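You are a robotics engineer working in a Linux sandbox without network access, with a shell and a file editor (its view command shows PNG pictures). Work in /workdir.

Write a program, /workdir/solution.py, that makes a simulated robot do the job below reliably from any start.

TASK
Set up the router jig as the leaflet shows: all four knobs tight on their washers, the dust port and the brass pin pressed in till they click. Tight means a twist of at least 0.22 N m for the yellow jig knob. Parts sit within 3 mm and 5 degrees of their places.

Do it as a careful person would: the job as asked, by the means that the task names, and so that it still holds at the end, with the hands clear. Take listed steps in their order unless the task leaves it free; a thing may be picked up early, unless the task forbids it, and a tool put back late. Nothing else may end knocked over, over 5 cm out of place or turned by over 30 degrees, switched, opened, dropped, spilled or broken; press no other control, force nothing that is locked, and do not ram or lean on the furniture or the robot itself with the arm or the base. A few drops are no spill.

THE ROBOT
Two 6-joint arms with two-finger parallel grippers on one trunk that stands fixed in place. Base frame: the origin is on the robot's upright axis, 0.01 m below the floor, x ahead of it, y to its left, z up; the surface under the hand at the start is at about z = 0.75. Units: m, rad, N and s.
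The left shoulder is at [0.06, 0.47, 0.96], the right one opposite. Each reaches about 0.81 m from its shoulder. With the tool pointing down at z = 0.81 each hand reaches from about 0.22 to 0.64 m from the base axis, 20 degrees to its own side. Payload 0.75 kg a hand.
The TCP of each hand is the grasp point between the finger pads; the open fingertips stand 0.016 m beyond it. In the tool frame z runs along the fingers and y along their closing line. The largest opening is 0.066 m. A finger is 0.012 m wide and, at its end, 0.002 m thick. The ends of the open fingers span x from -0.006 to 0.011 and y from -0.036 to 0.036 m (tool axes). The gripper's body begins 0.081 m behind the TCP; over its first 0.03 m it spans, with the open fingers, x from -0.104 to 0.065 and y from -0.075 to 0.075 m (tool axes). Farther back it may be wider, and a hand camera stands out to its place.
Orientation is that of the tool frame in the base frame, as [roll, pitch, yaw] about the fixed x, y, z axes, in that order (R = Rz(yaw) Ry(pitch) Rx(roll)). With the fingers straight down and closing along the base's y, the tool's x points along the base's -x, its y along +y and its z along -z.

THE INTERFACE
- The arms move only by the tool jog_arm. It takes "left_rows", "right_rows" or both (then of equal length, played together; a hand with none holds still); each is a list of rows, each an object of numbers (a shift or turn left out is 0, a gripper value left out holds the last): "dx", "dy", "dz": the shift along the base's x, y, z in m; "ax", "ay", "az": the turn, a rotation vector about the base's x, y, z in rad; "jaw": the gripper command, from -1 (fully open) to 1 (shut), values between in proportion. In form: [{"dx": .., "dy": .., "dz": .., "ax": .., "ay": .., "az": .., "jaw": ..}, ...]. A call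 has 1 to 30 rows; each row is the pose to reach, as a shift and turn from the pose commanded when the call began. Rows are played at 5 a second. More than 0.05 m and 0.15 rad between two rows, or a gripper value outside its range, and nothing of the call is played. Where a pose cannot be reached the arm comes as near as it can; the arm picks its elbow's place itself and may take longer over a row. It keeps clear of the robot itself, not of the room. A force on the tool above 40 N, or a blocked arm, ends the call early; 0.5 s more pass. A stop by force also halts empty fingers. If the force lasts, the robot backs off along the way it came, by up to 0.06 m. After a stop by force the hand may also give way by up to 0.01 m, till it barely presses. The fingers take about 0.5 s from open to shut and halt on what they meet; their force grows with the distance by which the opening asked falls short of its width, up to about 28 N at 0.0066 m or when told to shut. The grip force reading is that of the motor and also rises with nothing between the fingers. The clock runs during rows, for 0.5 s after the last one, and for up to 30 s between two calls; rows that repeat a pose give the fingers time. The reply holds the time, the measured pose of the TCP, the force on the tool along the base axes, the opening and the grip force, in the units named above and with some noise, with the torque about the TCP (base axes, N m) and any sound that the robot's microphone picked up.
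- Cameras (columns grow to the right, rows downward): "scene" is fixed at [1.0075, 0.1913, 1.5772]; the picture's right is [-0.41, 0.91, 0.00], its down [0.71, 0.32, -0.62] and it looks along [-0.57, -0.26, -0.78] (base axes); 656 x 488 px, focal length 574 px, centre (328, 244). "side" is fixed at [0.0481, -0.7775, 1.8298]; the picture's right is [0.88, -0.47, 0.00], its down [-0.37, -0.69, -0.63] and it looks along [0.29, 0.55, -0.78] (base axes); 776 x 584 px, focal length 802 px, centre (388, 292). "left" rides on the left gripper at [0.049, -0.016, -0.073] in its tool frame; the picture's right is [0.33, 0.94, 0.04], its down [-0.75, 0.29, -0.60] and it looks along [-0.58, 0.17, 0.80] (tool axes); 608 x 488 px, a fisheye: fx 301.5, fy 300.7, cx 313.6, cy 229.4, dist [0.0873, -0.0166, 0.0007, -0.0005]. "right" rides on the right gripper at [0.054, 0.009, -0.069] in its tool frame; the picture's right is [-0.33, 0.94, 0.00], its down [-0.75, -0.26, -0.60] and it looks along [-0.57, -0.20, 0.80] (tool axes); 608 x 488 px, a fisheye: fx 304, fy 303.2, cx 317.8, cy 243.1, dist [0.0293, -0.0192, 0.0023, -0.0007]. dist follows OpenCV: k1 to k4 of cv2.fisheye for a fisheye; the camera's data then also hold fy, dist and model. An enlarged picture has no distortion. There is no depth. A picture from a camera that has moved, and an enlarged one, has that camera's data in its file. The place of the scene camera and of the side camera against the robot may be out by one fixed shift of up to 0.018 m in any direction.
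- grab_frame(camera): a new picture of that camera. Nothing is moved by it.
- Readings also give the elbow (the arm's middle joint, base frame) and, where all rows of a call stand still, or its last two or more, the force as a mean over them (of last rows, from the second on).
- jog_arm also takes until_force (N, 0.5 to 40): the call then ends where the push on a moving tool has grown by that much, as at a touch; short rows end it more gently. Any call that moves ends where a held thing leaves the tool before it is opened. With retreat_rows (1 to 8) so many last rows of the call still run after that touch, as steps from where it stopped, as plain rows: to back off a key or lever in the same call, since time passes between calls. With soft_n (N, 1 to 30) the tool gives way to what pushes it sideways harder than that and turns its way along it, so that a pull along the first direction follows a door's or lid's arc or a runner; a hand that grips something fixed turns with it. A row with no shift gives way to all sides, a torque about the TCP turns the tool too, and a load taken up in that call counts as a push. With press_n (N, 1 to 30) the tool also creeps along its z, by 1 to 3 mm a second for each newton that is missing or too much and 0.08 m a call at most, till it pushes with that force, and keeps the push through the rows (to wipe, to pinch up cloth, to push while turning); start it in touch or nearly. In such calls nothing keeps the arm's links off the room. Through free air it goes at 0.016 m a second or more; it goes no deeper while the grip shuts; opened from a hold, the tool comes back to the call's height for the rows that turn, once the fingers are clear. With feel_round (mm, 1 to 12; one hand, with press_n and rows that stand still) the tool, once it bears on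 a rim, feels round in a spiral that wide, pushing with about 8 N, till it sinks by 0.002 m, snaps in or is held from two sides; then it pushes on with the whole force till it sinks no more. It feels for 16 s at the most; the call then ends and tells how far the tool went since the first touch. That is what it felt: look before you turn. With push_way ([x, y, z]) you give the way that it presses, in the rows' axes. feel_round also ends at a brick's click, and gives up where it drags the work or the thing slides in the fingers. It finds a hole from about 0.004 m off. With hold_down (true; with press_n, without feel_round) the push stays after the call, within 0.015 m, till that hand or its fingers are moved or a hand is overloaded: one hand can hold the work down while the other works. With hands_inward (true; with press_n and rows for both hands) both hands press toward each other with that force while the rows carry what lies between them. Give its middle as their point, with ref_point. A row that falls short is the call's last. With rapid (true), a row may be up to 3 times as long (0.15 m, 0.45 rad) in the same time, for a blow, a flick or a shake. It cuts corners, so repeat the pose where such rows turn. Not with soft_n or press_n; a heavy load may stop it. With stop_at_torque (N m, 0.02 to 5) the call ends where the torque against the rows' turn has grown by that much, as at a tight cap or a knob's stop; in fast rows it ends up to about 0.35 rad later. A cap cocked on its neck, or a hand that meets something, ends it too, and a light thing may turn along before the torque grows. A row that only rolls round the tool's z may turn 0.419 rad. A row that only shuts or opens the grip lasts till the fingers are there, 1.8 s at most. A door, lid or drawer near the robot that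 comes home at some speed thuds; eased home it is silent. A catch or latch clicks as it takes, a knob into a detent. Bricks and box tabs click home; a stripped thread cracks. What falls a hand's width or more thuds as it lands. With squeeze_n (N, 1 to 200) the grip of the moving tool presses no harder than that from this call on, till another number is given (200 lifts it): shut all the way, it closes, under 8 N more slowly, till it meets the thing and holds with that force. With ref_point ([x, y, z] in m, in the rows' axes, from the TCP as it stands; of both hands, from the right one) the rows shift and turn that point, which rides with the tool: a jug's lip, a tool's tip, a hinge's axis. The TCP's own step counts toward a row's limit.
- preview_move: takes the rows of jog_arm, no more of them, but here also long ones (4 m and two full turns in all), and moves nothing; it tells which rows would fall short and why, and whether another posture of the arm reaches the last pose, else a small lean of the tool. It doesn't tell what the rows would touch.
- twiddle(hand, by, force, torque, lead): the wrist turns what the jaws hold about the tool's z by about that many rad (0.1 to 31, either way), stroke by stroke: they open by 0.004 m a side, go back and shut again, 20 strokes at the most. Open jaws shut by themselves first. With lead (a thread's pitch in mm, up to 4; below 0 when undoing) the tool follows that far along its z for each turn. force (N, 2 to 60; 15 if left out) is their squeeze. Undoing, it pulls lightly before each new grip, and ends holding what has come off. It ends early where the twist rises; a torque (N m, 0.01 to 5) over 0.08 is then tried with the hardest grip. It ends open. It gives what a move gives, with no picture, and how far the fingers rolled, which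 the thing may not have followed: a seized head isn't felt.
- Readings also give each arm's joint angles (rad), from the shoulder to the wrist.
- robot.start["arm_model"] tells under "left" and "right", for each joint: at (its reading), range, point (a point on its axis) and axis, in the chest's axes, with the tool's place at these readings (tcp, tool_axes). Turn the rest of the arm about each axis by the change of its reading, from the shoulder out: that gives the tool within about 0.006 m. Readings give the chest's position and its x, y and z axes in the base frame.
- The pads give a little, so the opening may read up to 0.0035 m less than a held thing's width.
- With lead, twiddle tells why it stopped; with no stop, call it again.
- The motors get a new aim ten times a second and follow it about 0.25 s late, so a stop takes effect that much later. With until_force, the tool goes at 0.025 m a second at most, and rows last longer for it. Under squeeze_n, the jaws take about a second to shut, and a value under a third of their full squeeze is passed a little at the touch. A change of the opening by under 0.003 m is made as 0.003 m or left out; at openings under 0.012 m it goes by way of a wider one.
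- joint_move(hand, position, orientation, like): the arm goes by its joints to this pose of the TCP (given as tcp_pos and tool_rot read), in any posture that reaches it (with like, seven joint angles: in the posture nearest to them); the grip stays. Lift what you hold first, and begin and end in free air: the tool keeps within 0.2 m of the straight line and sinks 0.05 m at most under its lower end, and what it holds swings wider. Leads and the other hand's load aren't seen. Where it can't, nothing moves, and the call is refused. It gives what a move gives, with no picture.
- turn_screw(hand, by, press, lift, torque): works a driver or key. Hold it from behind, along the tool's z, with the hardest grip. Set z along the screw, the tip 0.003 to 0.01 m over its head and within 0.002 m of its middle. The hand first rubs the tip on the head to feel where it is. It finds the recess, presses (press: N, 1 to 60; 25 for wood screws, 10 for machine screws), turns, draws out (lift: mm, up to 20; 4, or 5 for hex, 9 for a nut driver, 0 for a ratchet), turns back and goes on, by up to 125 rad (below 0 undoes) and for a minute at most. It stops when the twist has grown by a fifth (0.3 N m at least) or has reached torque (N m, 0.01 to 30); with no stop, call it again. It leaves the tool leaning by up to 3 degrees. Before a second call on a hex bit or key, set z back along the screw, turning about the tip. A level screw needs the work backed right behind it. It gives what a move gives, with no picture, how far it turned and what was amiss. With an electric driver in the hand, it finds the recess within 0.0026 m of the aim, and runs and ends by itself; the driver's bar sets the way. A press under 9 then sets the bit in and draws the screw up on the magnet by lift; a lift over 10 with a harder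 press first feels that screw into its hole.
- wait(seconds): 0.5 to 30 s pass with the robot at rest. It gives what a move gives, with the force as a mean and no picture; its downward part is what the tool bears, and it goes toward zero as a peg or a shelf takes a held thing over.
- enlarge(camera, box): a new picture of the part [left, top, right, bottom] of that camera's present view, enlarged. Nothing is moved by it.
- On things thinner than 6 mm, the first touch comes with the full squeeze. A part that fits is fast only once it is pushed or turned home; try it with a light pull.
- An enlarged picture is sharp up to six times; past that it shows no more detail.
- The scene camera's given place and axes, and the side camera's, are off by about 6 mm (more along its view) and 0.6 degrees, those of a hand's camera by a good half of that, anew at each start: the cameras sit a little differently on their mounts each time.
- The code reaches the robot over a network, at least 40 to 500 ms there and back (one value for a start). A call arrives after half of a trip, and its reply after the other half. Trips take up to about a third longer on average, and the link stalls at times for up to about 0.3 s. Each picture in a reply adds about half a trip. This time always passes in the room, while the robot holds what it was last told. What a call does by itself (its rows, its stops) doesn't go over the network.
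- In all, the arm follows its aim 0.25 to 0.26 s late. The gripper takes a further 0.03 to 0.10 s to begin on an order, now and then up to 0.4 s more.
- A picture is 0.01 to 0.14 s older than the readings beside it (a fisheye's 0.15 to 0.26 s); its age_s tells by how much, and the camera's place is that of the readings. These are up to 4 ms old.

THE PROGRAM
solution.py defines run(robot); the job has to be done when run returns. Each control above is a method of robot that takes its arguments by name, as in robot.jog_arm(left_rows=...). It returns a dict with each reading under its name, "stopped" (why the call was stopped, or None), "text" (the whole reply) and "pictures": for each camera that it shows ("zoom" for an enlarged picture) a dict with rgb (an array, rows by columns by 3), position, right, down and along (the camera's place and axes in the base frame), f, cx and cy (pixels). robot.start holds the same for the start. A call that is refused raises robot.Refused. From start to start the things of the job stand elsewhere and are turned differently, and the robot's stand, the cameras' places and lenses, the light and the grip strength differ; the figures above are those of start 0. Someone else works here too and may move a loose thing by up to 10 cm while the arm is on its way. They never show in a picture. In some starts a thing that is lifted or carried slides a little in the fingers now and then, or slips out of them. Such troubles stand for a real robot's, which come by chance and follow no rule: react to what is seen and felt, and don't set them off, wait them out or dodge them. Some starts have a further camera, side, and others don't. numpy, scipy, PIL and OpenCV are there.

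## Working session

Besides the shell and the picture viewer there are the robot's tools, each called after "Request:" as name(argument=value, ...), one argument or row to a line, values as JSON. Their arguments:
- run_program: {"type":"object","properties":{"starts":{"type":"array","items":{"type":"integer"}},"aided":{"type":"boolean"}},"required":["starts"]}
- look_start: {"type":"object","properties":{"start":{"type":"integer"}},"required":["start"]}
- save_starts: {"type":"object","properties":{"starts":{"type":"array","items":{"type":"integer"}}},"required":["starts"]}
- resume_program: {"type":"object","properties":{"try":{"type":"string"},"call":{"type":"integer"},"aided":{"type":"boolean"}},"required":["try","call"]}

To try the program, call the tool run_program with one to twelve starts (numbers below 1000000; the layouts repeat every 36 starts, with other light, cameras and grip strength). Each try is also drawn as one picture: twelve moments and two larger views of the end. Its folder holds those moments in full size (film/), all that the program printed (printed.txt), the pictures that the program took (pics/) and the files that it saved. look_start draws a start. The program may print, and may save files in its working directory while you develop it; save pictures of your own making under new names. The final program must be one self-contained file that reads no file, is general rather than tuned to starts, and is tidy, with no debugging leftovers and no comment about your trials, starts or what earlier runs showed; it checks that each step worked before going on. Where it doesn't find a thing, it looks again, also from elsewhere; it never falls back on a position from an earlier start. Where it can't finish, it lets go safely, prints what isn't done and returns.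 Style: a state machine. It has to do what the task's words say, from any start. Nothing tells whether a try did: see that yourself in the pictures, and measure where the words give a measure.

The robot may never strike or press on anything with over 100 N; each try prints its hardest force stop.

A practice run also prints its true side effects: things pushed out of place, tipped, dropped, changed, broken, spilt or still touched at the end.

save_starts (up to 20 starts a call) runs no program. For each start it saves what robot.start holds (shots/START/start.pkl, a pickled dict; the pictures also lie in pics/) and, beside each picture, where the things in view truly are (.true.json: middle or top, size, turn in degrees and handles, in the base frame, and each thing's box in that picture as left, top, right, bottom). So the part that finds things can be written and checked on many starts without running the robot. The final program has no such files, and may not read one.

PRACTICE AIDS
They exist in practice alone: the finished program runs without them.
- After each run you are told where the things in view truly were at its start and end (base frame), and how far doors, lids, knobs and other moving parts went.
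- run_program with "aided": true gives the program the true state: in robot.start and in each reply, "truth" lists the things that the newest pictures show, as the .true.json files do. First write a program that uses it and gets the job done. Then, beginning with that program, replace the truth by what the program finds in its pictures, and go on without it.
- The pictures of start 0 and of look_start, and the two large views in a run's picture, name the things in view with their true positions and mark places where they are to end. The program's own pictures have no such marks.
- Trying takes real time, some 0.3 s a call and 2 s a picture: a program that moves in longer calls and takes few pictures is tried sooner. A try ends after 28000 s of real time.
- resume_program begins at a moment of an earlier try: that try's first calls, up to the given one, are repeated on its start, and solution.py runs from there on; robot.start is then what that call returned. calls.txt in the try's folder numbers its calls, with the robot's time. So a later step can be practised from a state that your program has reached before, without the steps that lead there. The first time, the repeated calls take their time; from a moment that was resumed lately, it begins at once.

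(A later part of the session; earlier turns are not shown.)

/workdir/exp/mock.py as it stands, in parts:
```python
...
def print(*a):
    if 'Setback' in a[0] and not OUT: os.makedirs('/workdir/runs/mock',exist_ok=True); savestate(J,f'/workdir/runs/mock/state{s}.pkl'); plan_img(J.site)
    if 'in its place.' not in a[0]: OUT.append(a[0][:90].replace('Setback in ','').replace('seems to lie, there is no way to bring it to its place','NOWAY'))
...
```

Request:
run_program(
  starts=[144,145,146,148,151,152,153,155,163,164,166,167],
)

```text
start 144: the program ran to its end; ended at 2060 s after 1229 calls; force stops 0; side effects: none; picture: runs/028_start144/film.png
truly, at the start (base frame, m): router jig base middle [0.492, -0.027, 0.799], turned -95.0 degrees; beech jig fence middle [0.345, 0.024, 0.778], turned -88.0 degrees; red feather comb middle [0.602, 0.259, 0.767], turned -141.0 degrees; red feather comb middle [0.409, 0.227, 0.767], turned 50.0 degrees; thick nylon washer middle [0.568, -0.207, 0.763], turned -71.0 degrees; thick nylon washer middle [0.255, -0.225, 0.754], turned -123.0 degrees; thick nylon washer middle [0.634, -0.077, 0.754], turned 142.0 degrees; thick nylon washer middle [0.322, -0.361, 0.763], turned 116.0 degrees; yellow jig knob middle [0.514, -0.353, 0.77], turned -177.0 degrees; yellow jig knob middle [0.597, -0.388, 0.76], turned 30.0 degrees; yellow jig knob middle [0.384, -0.254, 0.77], turned -170.0 degrees; yellow jig knob middle [0.461, -0.232, 0.77], turned 97.0 degrees; dust port middle [0.493, 0.358, 0.772], turned 10.0 degrees; brass starting pin middle [0.313, 0.233, 0.765], turned 108.0 degrees; router jig parts board middle [0.441, -0.023, 0.76], turned -95.0 degrees
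truly, at the end (base frame, m): router jig base middle [0.435, 0.008, 0.799], turned -91.0 degrees; beech jig fence middle [0.486, 0.008, 0.801], turned -91.0 degrees; red feather comb middle [0.41, 0.077, 0.791], turned -91.0 degrees; red feather comb middle [0.409, -0.054, 0.791], turned -91.0 degrees; thick nylon washer middle [0.484, -0.095, 0.824], turned -70.0 degrees; thick nylon washer middle [0.398, -0.073, 0.803], turned 115.0 degrees; thick nylon washer middle [0.4, 0.058, 0.803], turned -162.0 degrees; thick nylon washer middle [0.488, 0.111, 0.824], turned 41.0 degrees; yellow jig knob middle [0.398, -0.073, 0.818], turned 176.0 degrees; yellow jig knob middle [0.4, 0.058, 0.818], turned 132.0 degrees; yellow jig knob middle [0.484, -0.095, 0.839], turned 177.0 degrees; yellow jig knob middle [0.488, 0.111, 0.839], turned 54.0 degrees; dust port middle [0.489, 0.008, 0.831], turned -148.0 degrees; brass starting pin middle [0.442, 0.132, 0.792], turned -151.0 degrees
The brass pin is in its place.
The fence is in its place.
The dust port is in its place.
The comb is in its place.
The comb is in its place.
The washer is in its place.
The washer is in its place.
The washer is in its place.
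The washer is in its place.
The knob is in its place.
The knob is in its place.
The knob is in its place.
The knob is in its place.
The jig is set up.

start 145: the program ran to its end; ended at 2675 s after 1327 calls; force stops 0; side effects: none; picture: runs/028_start145/film.png
truly, at the start (base frame, m): router jig base middle [0.51, 0.002, 0.796], turned -93.0 degrees; beech jig fence middle [0.354, -0.023, 0.775], turned 94.0 degrees; red feather comb middle [0.542, 0.298, 0.764], turned -99.0 degrees; red feather comb middle [0.345, 0.174, 0.764], turned 160.0 degrees; thick nylon washer middle [0.35, -0.398, 0.76], turned 153.0 degrees; thick nylon washer middle [0.292, -0.059, 0.756], turned 26.0 degrees; thick nylon washer middle [0.614, -0.374, 0.76], turned 0.0 degrees; thick nylon washer middle [0.431, -0.262, 0.76], turned 79.0 degrees; yellow jig knob middle [0.447, -0.375, 0.767], turned 50.0 degrees; yellow jig knob middle [0.709, -0.327, 0.758], turned 72.0 degrees; yellow jig knob middle [0.493, -0.236, 0.767], turned 163.0 degrees; yellow jig knob middle [0.634, -0.123, 0.758], turned -45.0 degrees; dust port middle [0.291, 0.346, 0.77], turned -135.0 degrees; brass starting pin middle [0.278, 0.052, 0.757], turned -145.0 degrees; router jig parts board middle [0.451, -0.016, 0.757], turned -86.0 degrees
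truly, at the end (base frame, m): router jig base middle [0.429, 0.059, 0.796], turned -113.0 degrees; beech jig fence middle [0.476, 0.04, 0.798], turned -113.0 degrees; red feather comb middle [0.432, 0.131, 0.787], turned -112.0 degrees; red feather comb middle [0.382, 0.012, 0.787], turned -113.0 degrees; thick nylon washer middle [0.416, 0.117, 0.8], turned 100.0 degrees; thick nylon washer middle [0.515, 0.133, 0.82], turned 103.0 degrees; thick nylon washer middle [0.365, -0.002, 0.8], turned 38.0 degrees; thick nylon washer middle [0.437, -0.054, 0.82], turned 126.0 degrees; yellow jig knob middle [0.437, -0.054, 0.835], turned -79.0 degrees; yellow jig knob middle [0.365, -0.002, 0.815], turned -94.0 degrees; yellow jig knob middle [0.515, 0.133, 0.835], turned 26.0 degrees; yellow jig knob middle [0.415, 0.117, 0.815], turned 174.0 degrees; dust port middle [0.479, 0.039, 0.827], turned 100.0 degrees; brass starting pin middle [0.481, 0.169, 0.789], turned 64.0 degrees
The brass pin is in its place.
The fence is in its place.
The dust port is in its place.
The comb is in its place.
The comb is in its place.
Setback in TAKE: the washer is not where it was
The washer is in its place.
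The washer is in its place.
The washer is in its place.
The washer is in its place.
The knob is in its place.
The knob is in its place.
The knob is in its place.
The knob is in its place.
The jig is set up.

start 146: the program ran to its end; ended at 2061 s after 1271 calls; force stops 0; side effects: none; picture: runs/028_start146/film.png
truly, at the start (base frame, m): router jig base middle [0.546, 0.033, 0.796], turned -97.0 degrees; beech jig fence middle [0.35, 0.186, 0.774], turned 96.0 degrees; red feather comb middle [0.623, 0.338, 0.763], turned -123.0 degrees; red feather comb middle [0.674, 0.213, 0.754], turned 81.0 degrees; thick nylon washer middle [0.501, -0.323, 0.759], turned 134.0 degrees; thick nylon washer middle [0.646, -0.292, 0.759], turned 144.0 degrees; thick nylon washer middle [0.306, -0.131, 0.749], turned -173.0 degrees; thick nylon washer middle [0.393, -0.225, 0.759], turned 101.0 degrees; yellow jig knob middle [0.669, -0.185, 0.756], turned -42.0 degrees; yellow jig knob middle [0.463, -0.23, 0.766], turned -79.0 degrees; yellow jig knob middle [0.338, -0.278, 0.766], turned -168.0 degrees; yellow jig knob middle [0.6, -0.225, 0.766], turned 174.0 degrees; dust port middle [0.551, 0.472, 0.758], turned 169.0 degrees; brass starting pin middle [0.292, 0.146, 0.752], turned -126.0 degrees; router jig parts board middle [0.48, 0.044, 0.756], turned -88.0 degrees
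truly, at the end (base frame, m): router jig base middle [0.425, 0.032, 0.796], turned -99.0 degrees; beech jig fence middle [0.477, 0.024, 0.797], turned -99.0 degrees; red feather comb middle [0.389, -0.027, 0.787], turned -100.0 degrees; red feather comb middle [0.411, 0.105, 0.787], turned -99.0 degrees; thick nylon washer middle [0.46, -0.08, 0.821], turned 154.0 degrees; thick nylon washer middle [0.397, 0.086, 0.8], turned -179.0 degrees; thick nylon washer middle [0.376, -0.045, 0.8], turned -143.0 degrees; thick nylon washer middle [0.493, 0.127, 0.821], turned 30.0 degrees; yellow jig knob middle [0.397, 0.086, 0.815], turned -107.0 degrees; yellow jig knob middle [0.46, -0.08, 0.836], turned -180.0 degrees; yellow jig knob middle [0.493, 0.127, 0.836], turned -93.0 degrees; yellow jig knob middle [0.376, -0.045, 0.815], turned 76.0 degrees; dust port middle [0.479, 0.024, 0.828], turned 47.0 degrees; brass starting pin middle [0.45, 0.155, 0.788], turned 63.0 degrees
The brass pin is in its place.
The fence is in its place.
The dust port is in its place.
Setback in TAKE: the comb is not where it was
The comb is in its place.
The comb is in its place.
The washer is in its place.
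The washer is in its place.
The washer is in its place.
The washer is in its place.
The knob is in its place.
The knob is in its place.
The knob is in its place.
The knob is in its place.
The jig is set up.

start 148: the program ran to its end; ended at 1996 s after 1278 calls; force stops 0; side effects: none; picture: runs/028_start148/film.png
truly, at the start (base frame, m): router jig base middle [0.547, -0.002, 0.795], turned -73.0 degrees; beech jig fence middle [0.314, 0.08, 0.769], turned -79.0 degrees; red feather comb middle [0.603, 0.273, 0.764], turned -5.0 degrees; red feather comb middle [0.383, 0.384, 0.76], turned -148.0 degrees; thick nylon washer middle [0.684, -0.337, 0.759], turned -177.0 degrees; thick nylon washer middle [0.362, -0.113, 0.758], turned 107.0 degrees; thick nylon washer middle [0.4, -0.168, 0.759], turned -3.0 degrees; thick nylon washer middle [0.544, -0.215, 0.759], turned 163.0 degrees; yellow jig knob middle [0.692, -0.272, 0.766], turned -136.0 degrees; yellow jig knob middle [0.386, -0.217, 0.766], turned 103.0 degrees; yellow jig knob middle [0.523, -0.293, 0.766], turned -107.0 degrees; yellow jig knob middle [0.417, -0.402, 0.766], turned 88.0 degrees; dust port middle [0.526, 0.262, 0.768], turned 134.0 degrees; brass starting pin middle [0.359, 0.286, 0.761], turned 174.0 degrees; router jig parts board middle [0.509, -0.024, 0.756], turned -83.0 degrees
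truly, at the end (base frame, m): router jig base middle [0.439, 0.014, 0.795], turned -93.0 degrees; beech jig fence middle [0.49, 0.012, 0.797], turned -92.0 degrees; red feather comb middle [0.412, -0.047, 0.787], turned -92.0 degrees; red feather comb middle [0.417, 0.083, 0.787], turned -92.0 degrees; thick nylon washer middle [0.406, 0.064, 0.799], turned -133.0 degrees; thick nylon washer middle [0.486, -0.09, 0.82], turned 57.0 degrees; thick nylon washer middle [0.495, 0.114, 0.82], turned -32.0 degrees; thick nylon washer middle [0.401, -0.066, 0.799], turned 179.0 degrees; yellow jig knob middle [0.406, 0.064, 0.814], turned 155.0 degrees; yellow jig knob middle [0.401, -0.066, 0.814], turned 21.0 degrees; yellow jig knob middle [0.486, -0.09, 0.835], turned -173.0 degrees; yellow jig knob middle [0.495, 0.114, 0.835], turned -116.0 degrees; dust port middle [0.493, 0.012, 0.827], turned -168.0 degrees; brass starting pin middle [0.45, 0.137, 0.788], turned 60.0 degrees
The brass pin is in its place.
The fence is in its place.
The dust port is in its place.
The comb is in its place.
The comb is in its place.
The washer is in its place.
The washer is in its place.
The washer is in its place.
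The washer is in its place.
The knob is in its place.
The knob is in its place.
The knob is in its place.
The knob is in its place.
The jig is set up.

start 151: the program ran to its end; ended at 2043 s after 1221 calls; force stops 0; side effects: none; picture: runs/028_start151/film.png
truly, at the start (base frame, m): router jig base middle [0.538, -0.06, 0.789], turned -87.0 degrees; beech jig fence middle [0.398, -0.113, 0.767], turned -94.0 degrees; red feather comb middle [0.664, 0.22, 0.756], turned 34.0 degrees; red feather comb middle [0.328, -0.016, 0.756], turned -104.0 degrees; thick nylon washer middle [0.652, -0.273, 0.741], turned -96.0 degrees; thick nylon washer middle [0.517, -0.249, 0.751], turned 6.0 degrees; thick nylon washer middle [0.328, -0.448, 0.751], turned -101.0 degrees; thick nylon washer middle [0.294, -0.199, 0.747], turned 154.0 degrees; yellow jig knob middle [0.454, -0.265, 0.758], turned 5.0 degrees; yellow jig knob middle [0.592, -0.353, 0.758], turned 69.0 degrees; yellow jig knob middle [0.34, -0.375, 0.758], turned -173.0 degrees; yellow jig knob middle [0.506, -0.414, 0.758], turned 100.0 degrees; dust port middle [0.419, 0.223, 0.76], turned 38.0 degrees; brass starting pin middle [0.401, 0.067, 0.753], turned -62.0 degrees; router jig parts board middle [0.482, -0.058, 0.748], turned -96.0 degrees
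truly, at the end (base frame, m): router jig base middle [0.433, -0.029, 0.789], turned -77.0 degrees; beech jig fence middle [0.487, -0.017, 0.791], turned -77.0 degrees; red feather comb middle [0.391, 0.036, 0.78], turned -77.0 degrees; red feather comb middle [0.422, -0.1, 0.78], turned -77.0 degrees; thick nylon washer middle [0.462, 0.09, 0.816], turned -39.0 degrees; thick nylon washer middle [0.512, -0.124, 0.816], turned -42.0 degrees; thick nylon washer middle [0.416, -0.123, 0.794], turned -74.0 degrees; thick nylon washer middle [0.385, 0.013, 0.794], turned -5.0 degrees; yellow jig knob middle [0.416, -0.123, 0.81], turned 48.0 degrees; yellow jig knob middle [0.385, 0.013, 0.81], turned 169.0 degrees; yellow jig knob middle [0.462, 0.09, 0.832], turned -177.0 degrees; yellow jig knob middle [0.511, -0.124, 0.832], turned -131.0 degrees; dust port middle [0.49, -0.016, 0.823], turned -174.0 degrees; brass starting pin middle [0.41, 0.1, 0.782], turned 134.0 degrees
The brass pin is in its place.
The fence is in its place.
The dust port is in its place.
The comb is in its place.
The comb is in its place.
The washer is in its place.
The washer is in its place.
The washer is in its place.
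The washer is in its place.
The knob is in its place.
The knob is in its place.
The knob is in its place.
The knob is in its place.
The jig is set up.

start 152: the program ran to its end; ended at 2094 s after 1317 calls; force stops 0; side effects: none; picture: runs/028_start152/film.png
truly, at the start (base frame, m): router jig base middle [0.536, 0.03, 0.788], turned -97.0 degrees; beech jig fence middle [0.402, 0.068, 0.766], turned 86.0 degrees; red feather comb middle [0.661, 0.091, 0.751], turned -92.0 degrees; red feather comb middle [0.46, 0.499, 0.746], turned 25.0 degrees; thick nylon washer middle [0.433, -0.213, 0.751], turned 169.0 degrees; thick nylon washer middle [0.403, -0.145, 0.751], turned 27.0 degrees; thick nylon washer middle [0.311, -0.279, 0.742], turned -118.0 degrees; thick nylon washer middle [0.314, -0.161, 0.742], turned 176.0 degrees; yellow jig knob middle [0.58, -0.275, 0.758], turned -104.0 degrees; yellow jig knob middle [0.653, -0.17, 0.749], turned -31.0 degrees; yellow jig knob middle [0.357, -0.249, 0.758], turned -34.0 degrees; yellow jig knob middle [0.503, -0.327, 0.758], turned 157.0 degrees; dust port middle [0.454, 0.268, 0.76], turned -7.0 degrees; brass starting pin middle [0.359, 0.355, 0.753], turned 51.0 degrees; router jig parts board middle [0.484, 0.043, 0.748], turned -90.0 degrees
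truly, at the end (base frame, m): router jig base middle [0.409, 0.174, 0.788], turned -90.0 degrees; beech jig fence middle [0.461, 0.174, 0.79], turned -90.0 degrees; red feather comb middle [0.384, 0.243, 0.779], turned -90.0 degrees; red feather comb middle [0.383, 0.111, 0.779], turned -90.0 degrees; thick nylon washer middle [0.461, 0.07, 0.813], turned -56.0 degrees; thick nylon washer middle [0.462, 0.278, 0.813], turned -30.0 degrees; thick nylon washer middle [0.373, 0.223, 0.792], turned -36.0 degrees; thick nylon washer middle [0.373, 0.091, 0.792], turned 42.0 degrees; yellow jig knob middle [0.373, 0.091, 0.807], turned -116.0 degrees; yellow jig knob middle [0.373, 0.223, 0.807], turned -40.0 degrees; yellow jig knob middle [0.461, 0.278, 0.828], turned -88.0 degrees; yellow jig knob middle [0.461, 0.07, 0.828], turned -132.0 degrees; dust port middle [0.464, 0.174, 0.82], turned 141.0 degrees; brass starting pin middle [0.415, 0.299, 0.781], turned 75.0 degrees
The brass pin is in its place.
The fence is in its place.
The dust port is in its place.
Setback in PULL: the left arm's move ended early: stopped in row 2 (left hand): the held thing left the tool; the commanded pose is now the measured one
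The comb is in its place.
Setback in CHOOSE: as the comb seems to lie, there is no way to bring it to its place
The comb is in its place.
The washer is in its place.
The washer is in its place.
The washer is in its place.
The washer is in its place.
The knob is in its place.
The knob is in its place.
The knob is in its place.
The knob is in its place.
The jig is set up.

start 153: the program ran to its end; ended at 2130 s after 1350 calls; force stops 0; side effects: none; picture: runs/028_start153/film.png
truly, at the start (base frame, m): router jig base middle [0.47, 0.045, 0.789], turned -102.0 degrees; beech jig fence middle [0.286, -0.087, 0.766], turned 90.0 degrees; red feather comb middle [0.538, 0.417, 0.755], turned 122.0 degrees; red feather comb middle [0.553, 0.309, 0.755], turned -123.0 degrees; thick nylon washer middle [0.491, -0.359, 0.751], turned 130.0 degrees; thick nylon washer middle [0.307, -0.374, 0.751], turned -39.0 degrees; thick nylon washer middle [0.578, -0.055, 0.751], turned -124.0 degrees; thick nylon washer middle [0.331, -0.108, 0.751], turned -10.0 degrees; yellow jig knob middle [0.55, -0.334, 0.758], turned 131.0 degrees; yellow jig knob middle [0.607, -0.159, 0.748], turned -50.0 degrees; yellow jig knob middle [0.299, -0.279, 0.758], turned 76.0 degrees; yellow jig knob middle [0.578, -0.276, 0.758], turned -174.0 degrees; dust port middle [0.312, 0.213, 0.761], turned 177.0 degrees; brass starting pin middle [0.36, 0.253, 0.753], turned 10.0 degrees; router jig parts board middle [0.428, 0.024, 0.747], turned -90.0 degrees; blue work t-shirt middle [0.759, 0.327, 0.78], its own corners (two of the hem, then the upper outer ends) [[0.665, 0.319, 0.74], [0.769, 0.345, 0.738], [0.679, 0.198, 0.748], [0.69, 0.386, 0.738]], the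 middle of its top edge [0.869, 0.295, 0.741], 12% lying open
truly, at the end (base frame, m): router jig base middle [0.433, 0.051, 0.789], turned -103.0 degrees; beech jig fence middle [0.485, 0.039, 0.791], turned -103.0 degrees; red feather comb middle [0.392, -0.007, 0.78], turned -103.0 degrees; red feather comb middle [0.424, 0.127, 0.78], turned -102.0 degrees; thick nylon washer middle [0.377, -0.024, 0.793], turned 162.0 degrees; thick nylon washer middle [0.51, 0.144, 0.815], turned 69.0 degrees; thick nylon washer middle [0.409, 0.11, 0.793], turned -166.0 degrees; thick nylon washer middle [0.461, -0.066, 0.815], turned -6.0 degrees; yellow jig knob middle [0.461, -0.066, 0.83], turned -174.0 degrees; yellow jig knob middle [0.408, 0.11, 0.809], turned 19.0 degrees; yellow jig knob middle [0.51, 0.144, 0.83], turned 156.0 degrees; yellow jig knob middle [0.377, -0.024, 0.809], turned -112.0 degrees; dust port middle [0.488, 0.038, 0.823], turned 162.0 degrees; brass starting pin middle [0.468, 0.176, 0.781], turned 79.0 degrees
The brass pin is in its place.
The fence is in its place.
The dust port is in its place.
The comb is in its place.
The comb is in its place.
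The washer is in its place.
The washer is in its place.
The washer is in its place.
The washer is in its place.
The knob is in its place.
The knob is in its place.
The knob is in its place.
The knob is in its place.
The jig is set up.

start 155: the program ran to its end; ended at 1869 s after 1210 calls; force stops 0; side effects: none; picture: runs/028_start155/film.png
truly, at the start (base frame, m): router jig base middle [0.499, -0.01, 0.795], turned -86.0 degrees; beech jig fence middle [0.351, 0.0, 0.774], turned 96.0 degrees; red feather comb middle [0.419, 0.371, 0.763], turned -157.0 degrees; red feather comb middle [0.378, 0.266, 0.763], turned -99.0 degrees; thick nylon washer middle [0.582, -0.303, 0.759], turned 125.0 degrees; thick nylon washer middle [0.29, -0.299, 0.759], turned 94.0 degrees; thick nylon washer middle [0.511, -0.364, 0.759], turned 111.0 degrees; thick nylon washer middle [0.27, 0.102, 0.749], turned 139.0 degrees; yellow jig knob middle [0.548, -0.206, 0.766], turned 135.0 degrees; yellow jig knob middle [0.29, -0.376, 0.766], turned -81.0 degrees; yellow jig knob middle [0.462, -0.238, 0.766], turned -9.0 degrees; yellow jig knob middle [0.29, -0.053, 0.766], turned -6.0 degrees; dust port middle [0.319, 0.318, 0.769], turned 39.0 degrees; brass starting pin middle [0.309, 0.208, 0.761], turned -44.0 degrees; router jig parts board middle [0.44, -0.002, 0.756], turned -91.0 degrees
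truly, at the end (base frame, m): router jig base middle [0.433, 0.001, 0.795], turned -89.0 degrees; beech jig fence middle [0.485, 0.002, 0.797], turned -89.0 degrees; red feather comb middle [0.408, -0.062, 0.787], turned -89.0 degrees; red feather comb middle [0.406, 0.071, 0.787], turned -89.0 degrees; thick nylon washer middle [0.484, 0.107, 0.821], turned 87.0 degrees; thick nylon washer middle [0.398, -0.083, 0.8], turned 111.0 degrees; thick nylon washer middle [0.487, -0.102, 0.821], turned 124.0 degrees; thick nylon washer middle [0.396, 0.05, 0.8], turned 11.0 degrees; yellow jig knob middle [0.398, -0.083, 0.815], turned -179.0 degrees; yellow jig knob middle [0.396, 0.05, 0.815], turned -164.0 degrees; yellow jig knob middle [0.486, -0.102, 0.836], turned 1.0 degrees; yellow jig knob middle [0.483, 0.107, 0.836], turned -30.0 degrees; dust port middle [0.488, 0.002, 0.828], turned -161.0 degrees; brass starting pin middle [0.437, 0.127, 0.788], turned 72.0 degrees
The brass pin is in its place.
The fence is in its place.
The dust port is in its place.
The comb is in its place.
The comb is in its place.
The washer is in its place.
The washer is in its place.
The washer is in its place.
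The washer is in its place.
The knob is in its place.
The knob is in its place.
The knob is in its place.
The knob is in its place.
The jig is set up.

start 163: the program ran to its end; ended at 2006 s after 1254 calls; force stops 1, the hardest at 40 N; side effects: none; picture: runs/028_start163/film.png
truly, at the start (base frame, m): router jig base middle [0.54, -0.038, 0.795], turned -108.0 degrees; beech jig fence middle [0.396, -0.018, 0.772], turned 86.0 degrees; red feather comb middle [0.404, 0.28, 0.761], turned -157.0 degrees; red feather comb middle [0.44, 0.191, 0.761], turned 16.0 degrees; thick nylon washer middle [0.32, -0.196, 0.755], turned 22.0 degrees; thick nylon washer middle [0.558, -0.376, 0.757], turned -126.0 degrees; thick nylon washer middle [0.456, -0.342, 0.757], turned 94.0 degrees; thick nylon washer middle [0.659, -0.291, 0.753], turned -137.0 degrees; yellow jig knob middle [0.378, -0.285, 0.764], turned 18.0 degrees; yellow jig knob middle [0.468, -0.388, 0.764], turned 51.0 degrees; yellow jig knob middle [0.336, -0.406, 0.764], turned -68.0 degrees; yellow jig knob middle [0.523, -0.288, 0.764], turned 77.0 degrees; dust port middle [0.508, 0.366, 0.766], turned -175.0 degrees; brass starting pin middle [0.36, 0.182, 0.759], turned -57.0 degrees; router jig parts board middle [0.5, -0.024, 0.753], turned -94.0 degrees
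truly, at the end (base frame, m): router jig base middle [0.422, -0.015, 0.795], turned -83.0 degrees; beech jig fence middle [0.477, -0.008, 0.797], turned -82.0 degrees; red feather comb middle [0.404, -0.085, 0.786], turned -83.0 degrees; red feather comb middle [0.386, 0.054, 0.786], turned -83.0 degrees; thick nylon washer middle [0.378, 0.032, 0.8], turned -155.0 degrees; thick nylon washer middle [0.491, -0.116, 0.822], turned -149.0 degrees; thick nylon washer middle [0.396, -0.107, 0.8], turned -142.0 degrees; thick nylon washer middle [0.463, 0.101, 0.822], turned -98.0 degrees; yellow jig knob middle [0.463, 0.101, 0.838], turned 73.0 degrees; yellow jig knob middle [0.491, -0.117, 0.838], turned -102.0 degrees; yellow jig knob middle [0.396, -0.107, 0.816], turned 138.0 degrees; yellow jig knob middle [0.378, 0.032, 0.816], turned -148.0 degrees; dust port middle [0.48, -0.007, 0.829], turned 126.0 degrees; brass starting pin middle [0.411, 0.117, 0.788], turned 96.0 degrees
The brass pin is in its place.
The fence is in its place.
The dust port is in its place.
The comb is in its place.
The comb is in its place.
The washer is in its place.
The washer is in its place.
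The washer is in its place.
The washer is in its place.
The knob is in its place.
The knob is in its place.
Setback in TAKE: the knob is not where it was
The knob is in its place.
The knob is in its place.
The jig is set up.

start 164: the program ran to its end; ended at 2115 s after 1316 calls; force stops 0; side effects: none; picture: runs/028_start164/film.png
truly, at the start (base frame, m): router jig base middle [0.548, -0.033, 0.798], turned -92.0 degrees; beech jig fence middle [0.385, -0.029, 0.775], turned 92.0 degrees; red feather comb middle [0.533, 0.234, 0.764], turned -97.0 degrees; red feather comb middle [0.348, 0.221, 0.764], turned -64.0 degrees; thick nylon washer middle [0.321, -0.273, 0.75], turned 61.0 degrees; thick nylon washer middle [0.333, -0.025, 0.76], turned 43.0 degrees; thick nylon washer middle [0.449, -0.399, 0.76], turned 135.0 degrees; thick nylon washer middle [0.643, -0.22, 0.76], turned 87.0 degrees; yellow jig knob middle [0.58, -0.381, 0.767], turned 159.0 degrees; yellow jig knob middle [0.551, -0.312, 0.767], turned 83.0 degrees; yellow jig knob middle [0.36, -0.223, 0.767], turned 100.0 degrees; yellow jig knob middle [0.383, -0.357, 0.767], turned 61.0 degrees; dust port middle [0.326, 0.145, 0.77], turned 52.0 degrees; brass starting pin middle [0.419, 0.12, 0.762], turned -52.0 degrees; router jig parts board middle [0.489, -0.025, 0.756], turned -88.0 degrees
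truly, at the end (base frame, m): router jig base middle [0.425, -0.005, 0.798], turned -92.0 degrees; beech jig fence middle [0.479, -0.007, 0.8], turned -92.0 degrees; red feather comb middle [0.396, -0.071, 0.789], turned -91.0 degrees; red feather comb middle [0.4, 0.068, 0.789], turned -91.0 degrees; thick nylon washer middle [0.388, 0.047, 0.802], turned -102.0 degrees; thick nylon washer middle [0.482, 0.102, 0.824], turned 59.0 degrees; thick nylon washer middle [0.476, -0.116, 0.824], turned -152.0 degrees; thick nylon washer middle [0.385, -0.091, 0.802], turned 99.0 degrees; yellow jig knob middle [0.385, -0.091, 0.818], turned -64.0 degrees; yellow jig knob middle [0.388, 0.047, 0.818], turned -153.0 degrees; yellow jig knob middle [0.476, -0.116, 0.84], turned 131.0 degrees; yellow jig knob middle [0.482, 0.102, 0.84], turned 85.0 degrees; dust port middle [0.482, -0.007, 0.832], turned -70.0 degrees; brass starting pin middle [0.434, 0.125, 0.791], turned 106.0 degrees
The brass pin is in its place.
The fence is in its place.
Setback in TAKE: the dust port is not where it was
The dust port is in its place.
The comb is in its place.
The comb is in its place.
The washer is in its place.
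The washer is in its place.
The washer is in its place.
The washer is in its place.
The knob is in its place.
The knob is in its place.
The knob is in its place.
The knob is in its place.
The jig is set up.

start 166: the program ran to its end; ended at 2140 s after 1369 calls; force stops 0; side effects: none; picture: runs/028_start166/film.png
truly, at the start (base frame, m): router jig base middle [0.601, -0.154, 0.786], turned -96.0 degrees; beech jig fence middle [0.368, -0.025, 0.765], turned 88.0 degrees; red feather comb middle [0.605, 0.213, 0.754], turned 34.0 degrees; red feather comb middle [0.345, 0.165, 0.754], turned 89.0 degrees; thick nylon washer middle [0.432, -0.157, 0.75], turned 169.0 degrees; thick nylon washer middle [0.546, -0.502, 0.75], turned 4.0 degrees; thick nylon washer middle [0.61, -0.496, 0.75], turned -37.0 degrees; thick nylon washer middle [0.31, -0.338, 0.74], turned 144.0 degrees; yellow jig knob middle [0.507, -0.405, 0.756], turned -163.0 degrees; yellow jig knob middle [0.449, -0.505, 0.756], turned -126.0 degrees; yellow jig knob middle [0.382, -0.249, 0.756], turned -132.0 degrees; yellow jig knob middle [0.677, -0.352, 0.747], turned 172.0 degrees; dust port middle [0.378, 0.279, 0.753], turned 132.0 degrees; brass starting pin middle [0.641, 0.159, 0.743], turned 50.0 degrees; router jig parts board middle [0.481, -0.127, 0.747], turned -86.0 degrees
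truly, at the end (base frame, m): router jig base middle [0.499, -0.316, 0.786], turned -109.0 degrees; beech jig fence middle [0.548, -0.332, 0.788], turned -109.0 degrees; red feather comb middle [0.498, -0.242, 0.778], turned -109.0 degrees; red feather comb middle [0.456, -0.367, 0.778], turned -109.0 degrees; thick nylon washer middle [0.582, -0.234, 0.811], turned 150.0 degrees; thick nylon washer middle [0.515, -0.43, 0.811], turned 16.0 degrees; thick nylon washer middle [0.439, -0.383, 0.79], turned -11.0 degrees; thick nylon washer middle [0.482, -0.258, 0.79], turned 151.0 degrees; yellow jig knob middle [0.515, -0.431, 0.826], turned -76.0 degrees; yellow jig knob middle [0.439, -0.383, 0.806], turned 2.0 degrees; yellow jig knob middle [0.582, -0.234, 0.826], turned -45.0 degrees; yellow jig knob middle [0.481, -0.258, 0.806], turned -59.0 degrees; dust port middle [0.551, -0.333, 0.818], turned 126.0 degrees; brass starting pin middle [0.545, -0.199, 0.779], turned 32.0 degrees
Setback in TAKE: the brass pin is not where it was
The brass pin is in its place.
The fence is in its place.
The dust port is in its place.
The comb is in its place.
The comb is in its place.
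The washer is in its place.
The washer is in its place.
The washer is in its place.
The washer is in its place.
The knob is in its place.
The knob is in its place.
The knob is in its place.
The knob is in its place.
The jig is set up.

start 167: the program ran to its end; ended at 2213 s after 1311 calls; force stops 0; side effects: none; picture: runs/028_start167/film.png
truly, at the start (base frame, m): router jig base middle [0.534, -0.021, 0.784], turned -124.0 degrees; beech jig fence middle [0.338, -0.022, 0.762], turned -100.0 degrees; red feather comb middle [0.549, 0.204, 0.752], turned 87.0 degrees; red feather comb middle [0.405, 0.309, 0.752], turned -173.0 degrees; thick nylon washer middle [0.316, -0.208, 0.747], turned -51.0 degrees; thick nylon washer middle [0.547, -0.208, 0.747], turned 142.0 degrees; thick nylon washer middle [0.434, -0.271, 0.747], turned 40.0 degrees; thick nylon washer middle [0.635, -0.234, 0.738], turned -120.0 degrees; yellow jig knob middle [0.517, -0.398, 0.754], turned 44.0 degrees; yellow jig knob middle [0.355, -0.359, 0.754], turned -151.0 degrees; yellow jig knob middle [0.273, -0.294, 0.745], turned -169.0 degrees; yellow jig knob middle [0.626, -0.307, 0.745], turned -2.0 degrees; dust port middle [0.49, 0.395, 0.748], turned -152.0 degrees; brass starting pin middle [0.367, 0.21, 0.75], turned -103.0 degrees; router jig parts board middle [0.484, -0.026, 0.744], turned -96.0 degrees
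truly, at the end (base frame, m): router jig base middle [0.418, 0.014, 0.784], turned -92.0 degrees; beech jig fence middle [0.47, 0.012, 0.785], turned -92.0 degrees; red feather comb middle [0.395, 0.083, 0.775], turned -92.0 degrees; red feather comb middle [0.392, -0.048, 0.775], turned -92.0 degrees; thick nylon washer middle [0.467, -0.091, 0.808], turned -97.0 degrees; thick nylon washer middle [0.381, -0.068, 0.788], turned 158.0 degrees; thick nylon washer middle [0.473, 0.116, 0.808], turned 145.0 degrees; thick nylon washer middle [0.384, 0.064, 0.788], turned -58.0 degrees; yellow jig knob middle [0.467, -0.091, 0.823], turned 113.0 degrees; yellow jig knob middle [0.473, 0.116, 0.823], turned 110.0 degrees; yellow jig knob middle [0.38, -0.068, 0.803], turned -51.0 degrees; yellow jig knob middle [0.384, 0.064, 0.803], turned 128.0 degrees; dust port middle [0.473, 0.012, 0.815], turned 170.0 degrees; brass starting pin middle [0.427, 0.137, 0.777], turned 72.0 degrees
The brass pin is in its place.
The fence is in its place.
The dust port is in its place.
The comb is in its place.
The comb is in its place.
The washer is in its place.
The washer is in its place.
The washer is in its place.
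The washer is in its place.
The knob is in its place.
The knob is in its place.
The knob is in its place.
The knob is in its place.
The jig is set up.
```

```bash
cd /workdir && ls runs/028_start166 && cat > tmp/chk028.py <<'EOF'
import numpy as np
E={
144:((.435,.008,.799,-91),[(.486,.008,.801)],[(.41,.077,.791),(.409,-.054,.791)],[(.484,-.095,.824),(.398,-.073,.803),(.4,.058,.803),(.488,.111,.824)],[(.398,-.073,.818),(.4,.058,.818),(.484,-.095,.839),(.488,.111,.839)],[(.489,.008,.831)],[(.442,.132,.792)]),
145:((.429,.059,.796,-113),[(.476,.04,.798)],[(.432,.131,.787),(.382,.012,.787)],[(.416,.117,.8),(.515,.133,.82),(.365,-.002,.8),(.437,-.054,.82)],[(.437,-.054,.835),(.365,-.002,.815),(.515,.133,.835),(.415,.117,.815)],[(.479,.039,.827)],[(.481,.169,.789)]),
146:((.425,.032,.796,-99),[(.477,.024,.797)],[(.389,-.027,.787),(.411,.105,.787)],[(.46,-.08,.821),(.397,.086,.8),(.376,-.045,.8),(.493,.127,.821)],[(.397,.086,.815),(.46,-.08,.836),(.493,.127,.836),(.376,-.045,.815)],[(.479,.024,.828)],[(.45,.155,.788)]),
148:((.439,.014,.795,-93),[(.49,.012,.797)],[(.412,-.047,.787),(.417,.083,.787)],[(.406,.064,.799),(.486,-.09,.82),(.495,.114,.82),(.401,-.066,.799)],[(.406,.064,.814),(.401,-.066,.814),(.486,-.09,.835),(.495,.114,.835)],[(.493,.012,.827)],[(.45,.137,.788)]),
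151:((.433,-.029,.789,-77),[(.487,-.017,.791)],[(.391,.036,.78),(.422,-.1,.78)],[(.462,.09,.816),(.512,-.124,.816),(.416,-.123,.794),(.385,.013,.794)],[(.416,-.123,.81),(.385,.013,.81),(.462,.09,.832),(.511,-.124,.832)],[(.49,-.016,.823)],[(.41,.1,.782)]),
152:((.409,.174,.788,-90),[(.461,.174,.79)],[(.384,.243,.779),(.383,.111,.779)],[(.461,.07,.813),(.462,.278,.813),(.373,.223,.792),(.373,.091,.792)],[(.373,.091,.807),(.373,.223,.807),(.461,.278,.828),(.461,.07,.828)],[(.464,.174,.82)],[(.415,.299,.781)]),
153:((.433,.051,.789,-103),[(.485,.039,.791)],[(.392,-.007,.78),(.424,.127,.78)],[(.377,-.024,.793),(.51,.144,.815),(.409,.11,.793),(.461,-.066,.815)],[(.461,-.066,.83),(.408,.11,.809),(.51,.144,.83),(.377,-.024,.809)],[(.488,.038,.823)],[(.468,.176,.781)]),
155:((.433,.001,.795,-89),[(.485,.002,.797)],[(.408,-.062,.787),(.406,.071,.787)],[(.484,.107,.821),(.398,-.083,.8),(.487,-.102,.821),(.396,.05,.8)],[(.398,-.083,.815),(.396,.05,.815),(.486,-.102,.836),(.483,.107,.836)],[(.488,.002,.828)],[(.437,.127,.788)]),
163:((.422,-.015,.795,-83),[(.477,-.008,.797)],[(.404,-.085,.786),(.386,.054,.786)],[(.378,.032,.8),(.491,-.116,.822),(.396,-.107,.8),(.463,.101,.822)],[(.463,.101,.838),(.491,-.117,.838),(.396,-.107,.816),(.378,.032,.816)],[(.48,-.007,.829)],[(.411,.117,.788)]),
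164:((.425,-.005,.798,-92),[(.479,-.007,.8)],[(.396,-.071,.789),(.4,.068,.789)],[(.388,.047,.802),(.482,.102,.824),(.476,-.116,.824),(.385,-.091,.802)],[(.385,-.091,.818),(.388,.047,.818),(.476,-.116,.84),(.482,.102,.84)],[(.482,-.007,.832)],[(.434,.125,.791)]),
166:((.499,-.316,.786,-109),[(.548,-.332,.788)],[(.498,-.242,.778),(.456,-.367,.778)],[(.582,-.234,.811),(.515,-.43,.811),(.439,-.383,.79),(.482,-.258,.79)],[(.515,-.431,.826),(.439,-.383,.806),(.582,-.234,.826),(.481,-.258,.806)],[(.551,-.333,.818)],[(.545,-.199,.779)]),
167:((.418,.014,.784,-92),[(.47,.012,.785)],[(.395,.083,.775),(.392,-.048,.775)],[(.467,-.091,.808),(.381,-.068,.788),(.473,.116,.808),(.384,.064,.788)],[(.467,-.091,.823),(.473,.116,.823),(.38,-.068,.803),(.384,.064,.803)],[(.473,.012,.815)],[(.427,.137,.777)]),
}
for s,(b,*g) in E.items():
    a=np.radians(b[3]+90);R=np.array([[np.cos(a),np.sin(a),0],[-np.sin(a),np.cos(a),0],[0,0,1]])
    out=[]
    for n,l in zip("fence comb washer knob port pin".split(),g):
        q=sorted(tuple(np.round(R@(np.array(p)-b[:3])*1000).astype(int).tolist()) for p in l)
        out.append(n+" "+" ".join("%d,%d,%d"%t for t in q))
    print(s," | ".join(out))
EOF
python tmp/chk028.py; grep -n -i "stop" runs/028_start163/calls.txt | head -20; sed -n 1,3p runs/028_start163/calls.txt
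```

```text
calls.txt
film
film.png
pics
printed.txt
solution.py
144 fence 51,1,2 | comb -26,69,-8 -25,-62,-8 | washer -36,-82,4 -36,49,4 51,-102,25 51,104,25 | knob -36,-82,19 -36,49,19 51,-102,40 51,104,40 | port 54,1,32 | pin 5,124,-7
145 fence 51,1,2 | comb -25,-62,-9 -25,67,-9 | washer -35,-81,4 -35,48,4 50,102,24 52,-101,24 | knob -36,48,19 -35,-81,19 50,102,39 52,-101,39 | port 54,1,31 | pin 5,122,-7
146 fence 53,0,1 | comb -26,-64,-9 -25,70,-9 | washer -36,-84,4 -36,49,4 52,-105,25 52,104,25 | knob -36,-84,19 -36,49,19 52,-105,40 52,104,40 | port 55,1,32 | pin 5,125,-8
148 fence 51,1,2 | comb -26,68,-8 -24,-62,-8 | washer -36,48,4 -34,-82,4 51,103,25 52,-101,25 | knob -36,48,19 -34,-82,19 51,103,40 52,-101,40 | port 54,1,32 | pin 5,123,-7
151 fence 55,0,2 | comb -27,-67,-9 -26,73,-9 | washer -38,-88,5 -37,52,5 55,109,27 56,-110,27 | knob -38,-88,21 -37,52,21 55,-110,43 55,109,43 | port 58,0,34 | pin 7,131,-7
152 fence 52,0,2 | comb -26,-63,-9 -25,69,-9 | washer -36,-83,4 -36,49,4 52,-104,25 53,104,25 | knob -36,-83,19 -36,49,19 52,-104,40 52,104,40 | port 55,0,32 | pin 6,125,-7
153 fence 53,0,2 | comb -27,-66,-9 -26,72,-9 | washer -38,-86,4 -37,52,4 54,-108,26 54,108,26 | knob -38,-86,20 -38,52,20 54,-108,41 54,108,41 | port 57,0,34 | pin 6,130,-8
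155 fence 52,0,2 | comb -26,-63,-8 -26,70,-8 | washer -36,-83,5 -36,50,5 52,-104,26 53,105,26 | knob -36,-83,20 -36,50,20 51,-104,41 52,105,41 | port 55,0,33 | pin 6,126,-7
163 fence 55,0,2 | comb -27,73,-9 -26,-67,-9 | washer -38,52,5 -37,-88,5 55,110,27 56,-109,27 | knob -38,52,21 -37,-88,21 55,110,43 56,-110,43 | port 59,1,34 | pin 5,132,-7
164 fence 54,0,2 | comb -28,72,-9 -27,-67,-9 | washer -39,51,4 -37,-87,4 53,109,26 55,-109,26 | knob -39,51,20 -37,-87,20 53,109,42 55,-109,42 | port 57,0,34 | pin 4,130,-7
166 fence 52,1,2 | comb -25,70,-8 -24,-62,-8 | washer -35,-83,4 -35,49,4 52,-103,25 52,105,25 | knob -36,49,20 -35,-83,20 52,105,40 53,-104,40 | port 55,1,32 | pin 5,126,-7
167 fence 52,0,1 | comb -25,68,-9 -24,-63,-9 | washer -36,49,4 -34,-83,4 51,104,24 53,-103,24 | knob -36,49,19 -35,-83,19 51,104,39 53,-103,39 | port 55,0,31 | pin 5,123,-7
1 0.9 s joint_move
2 6.0 s jog_arm
3 6.8 s joint_move
```

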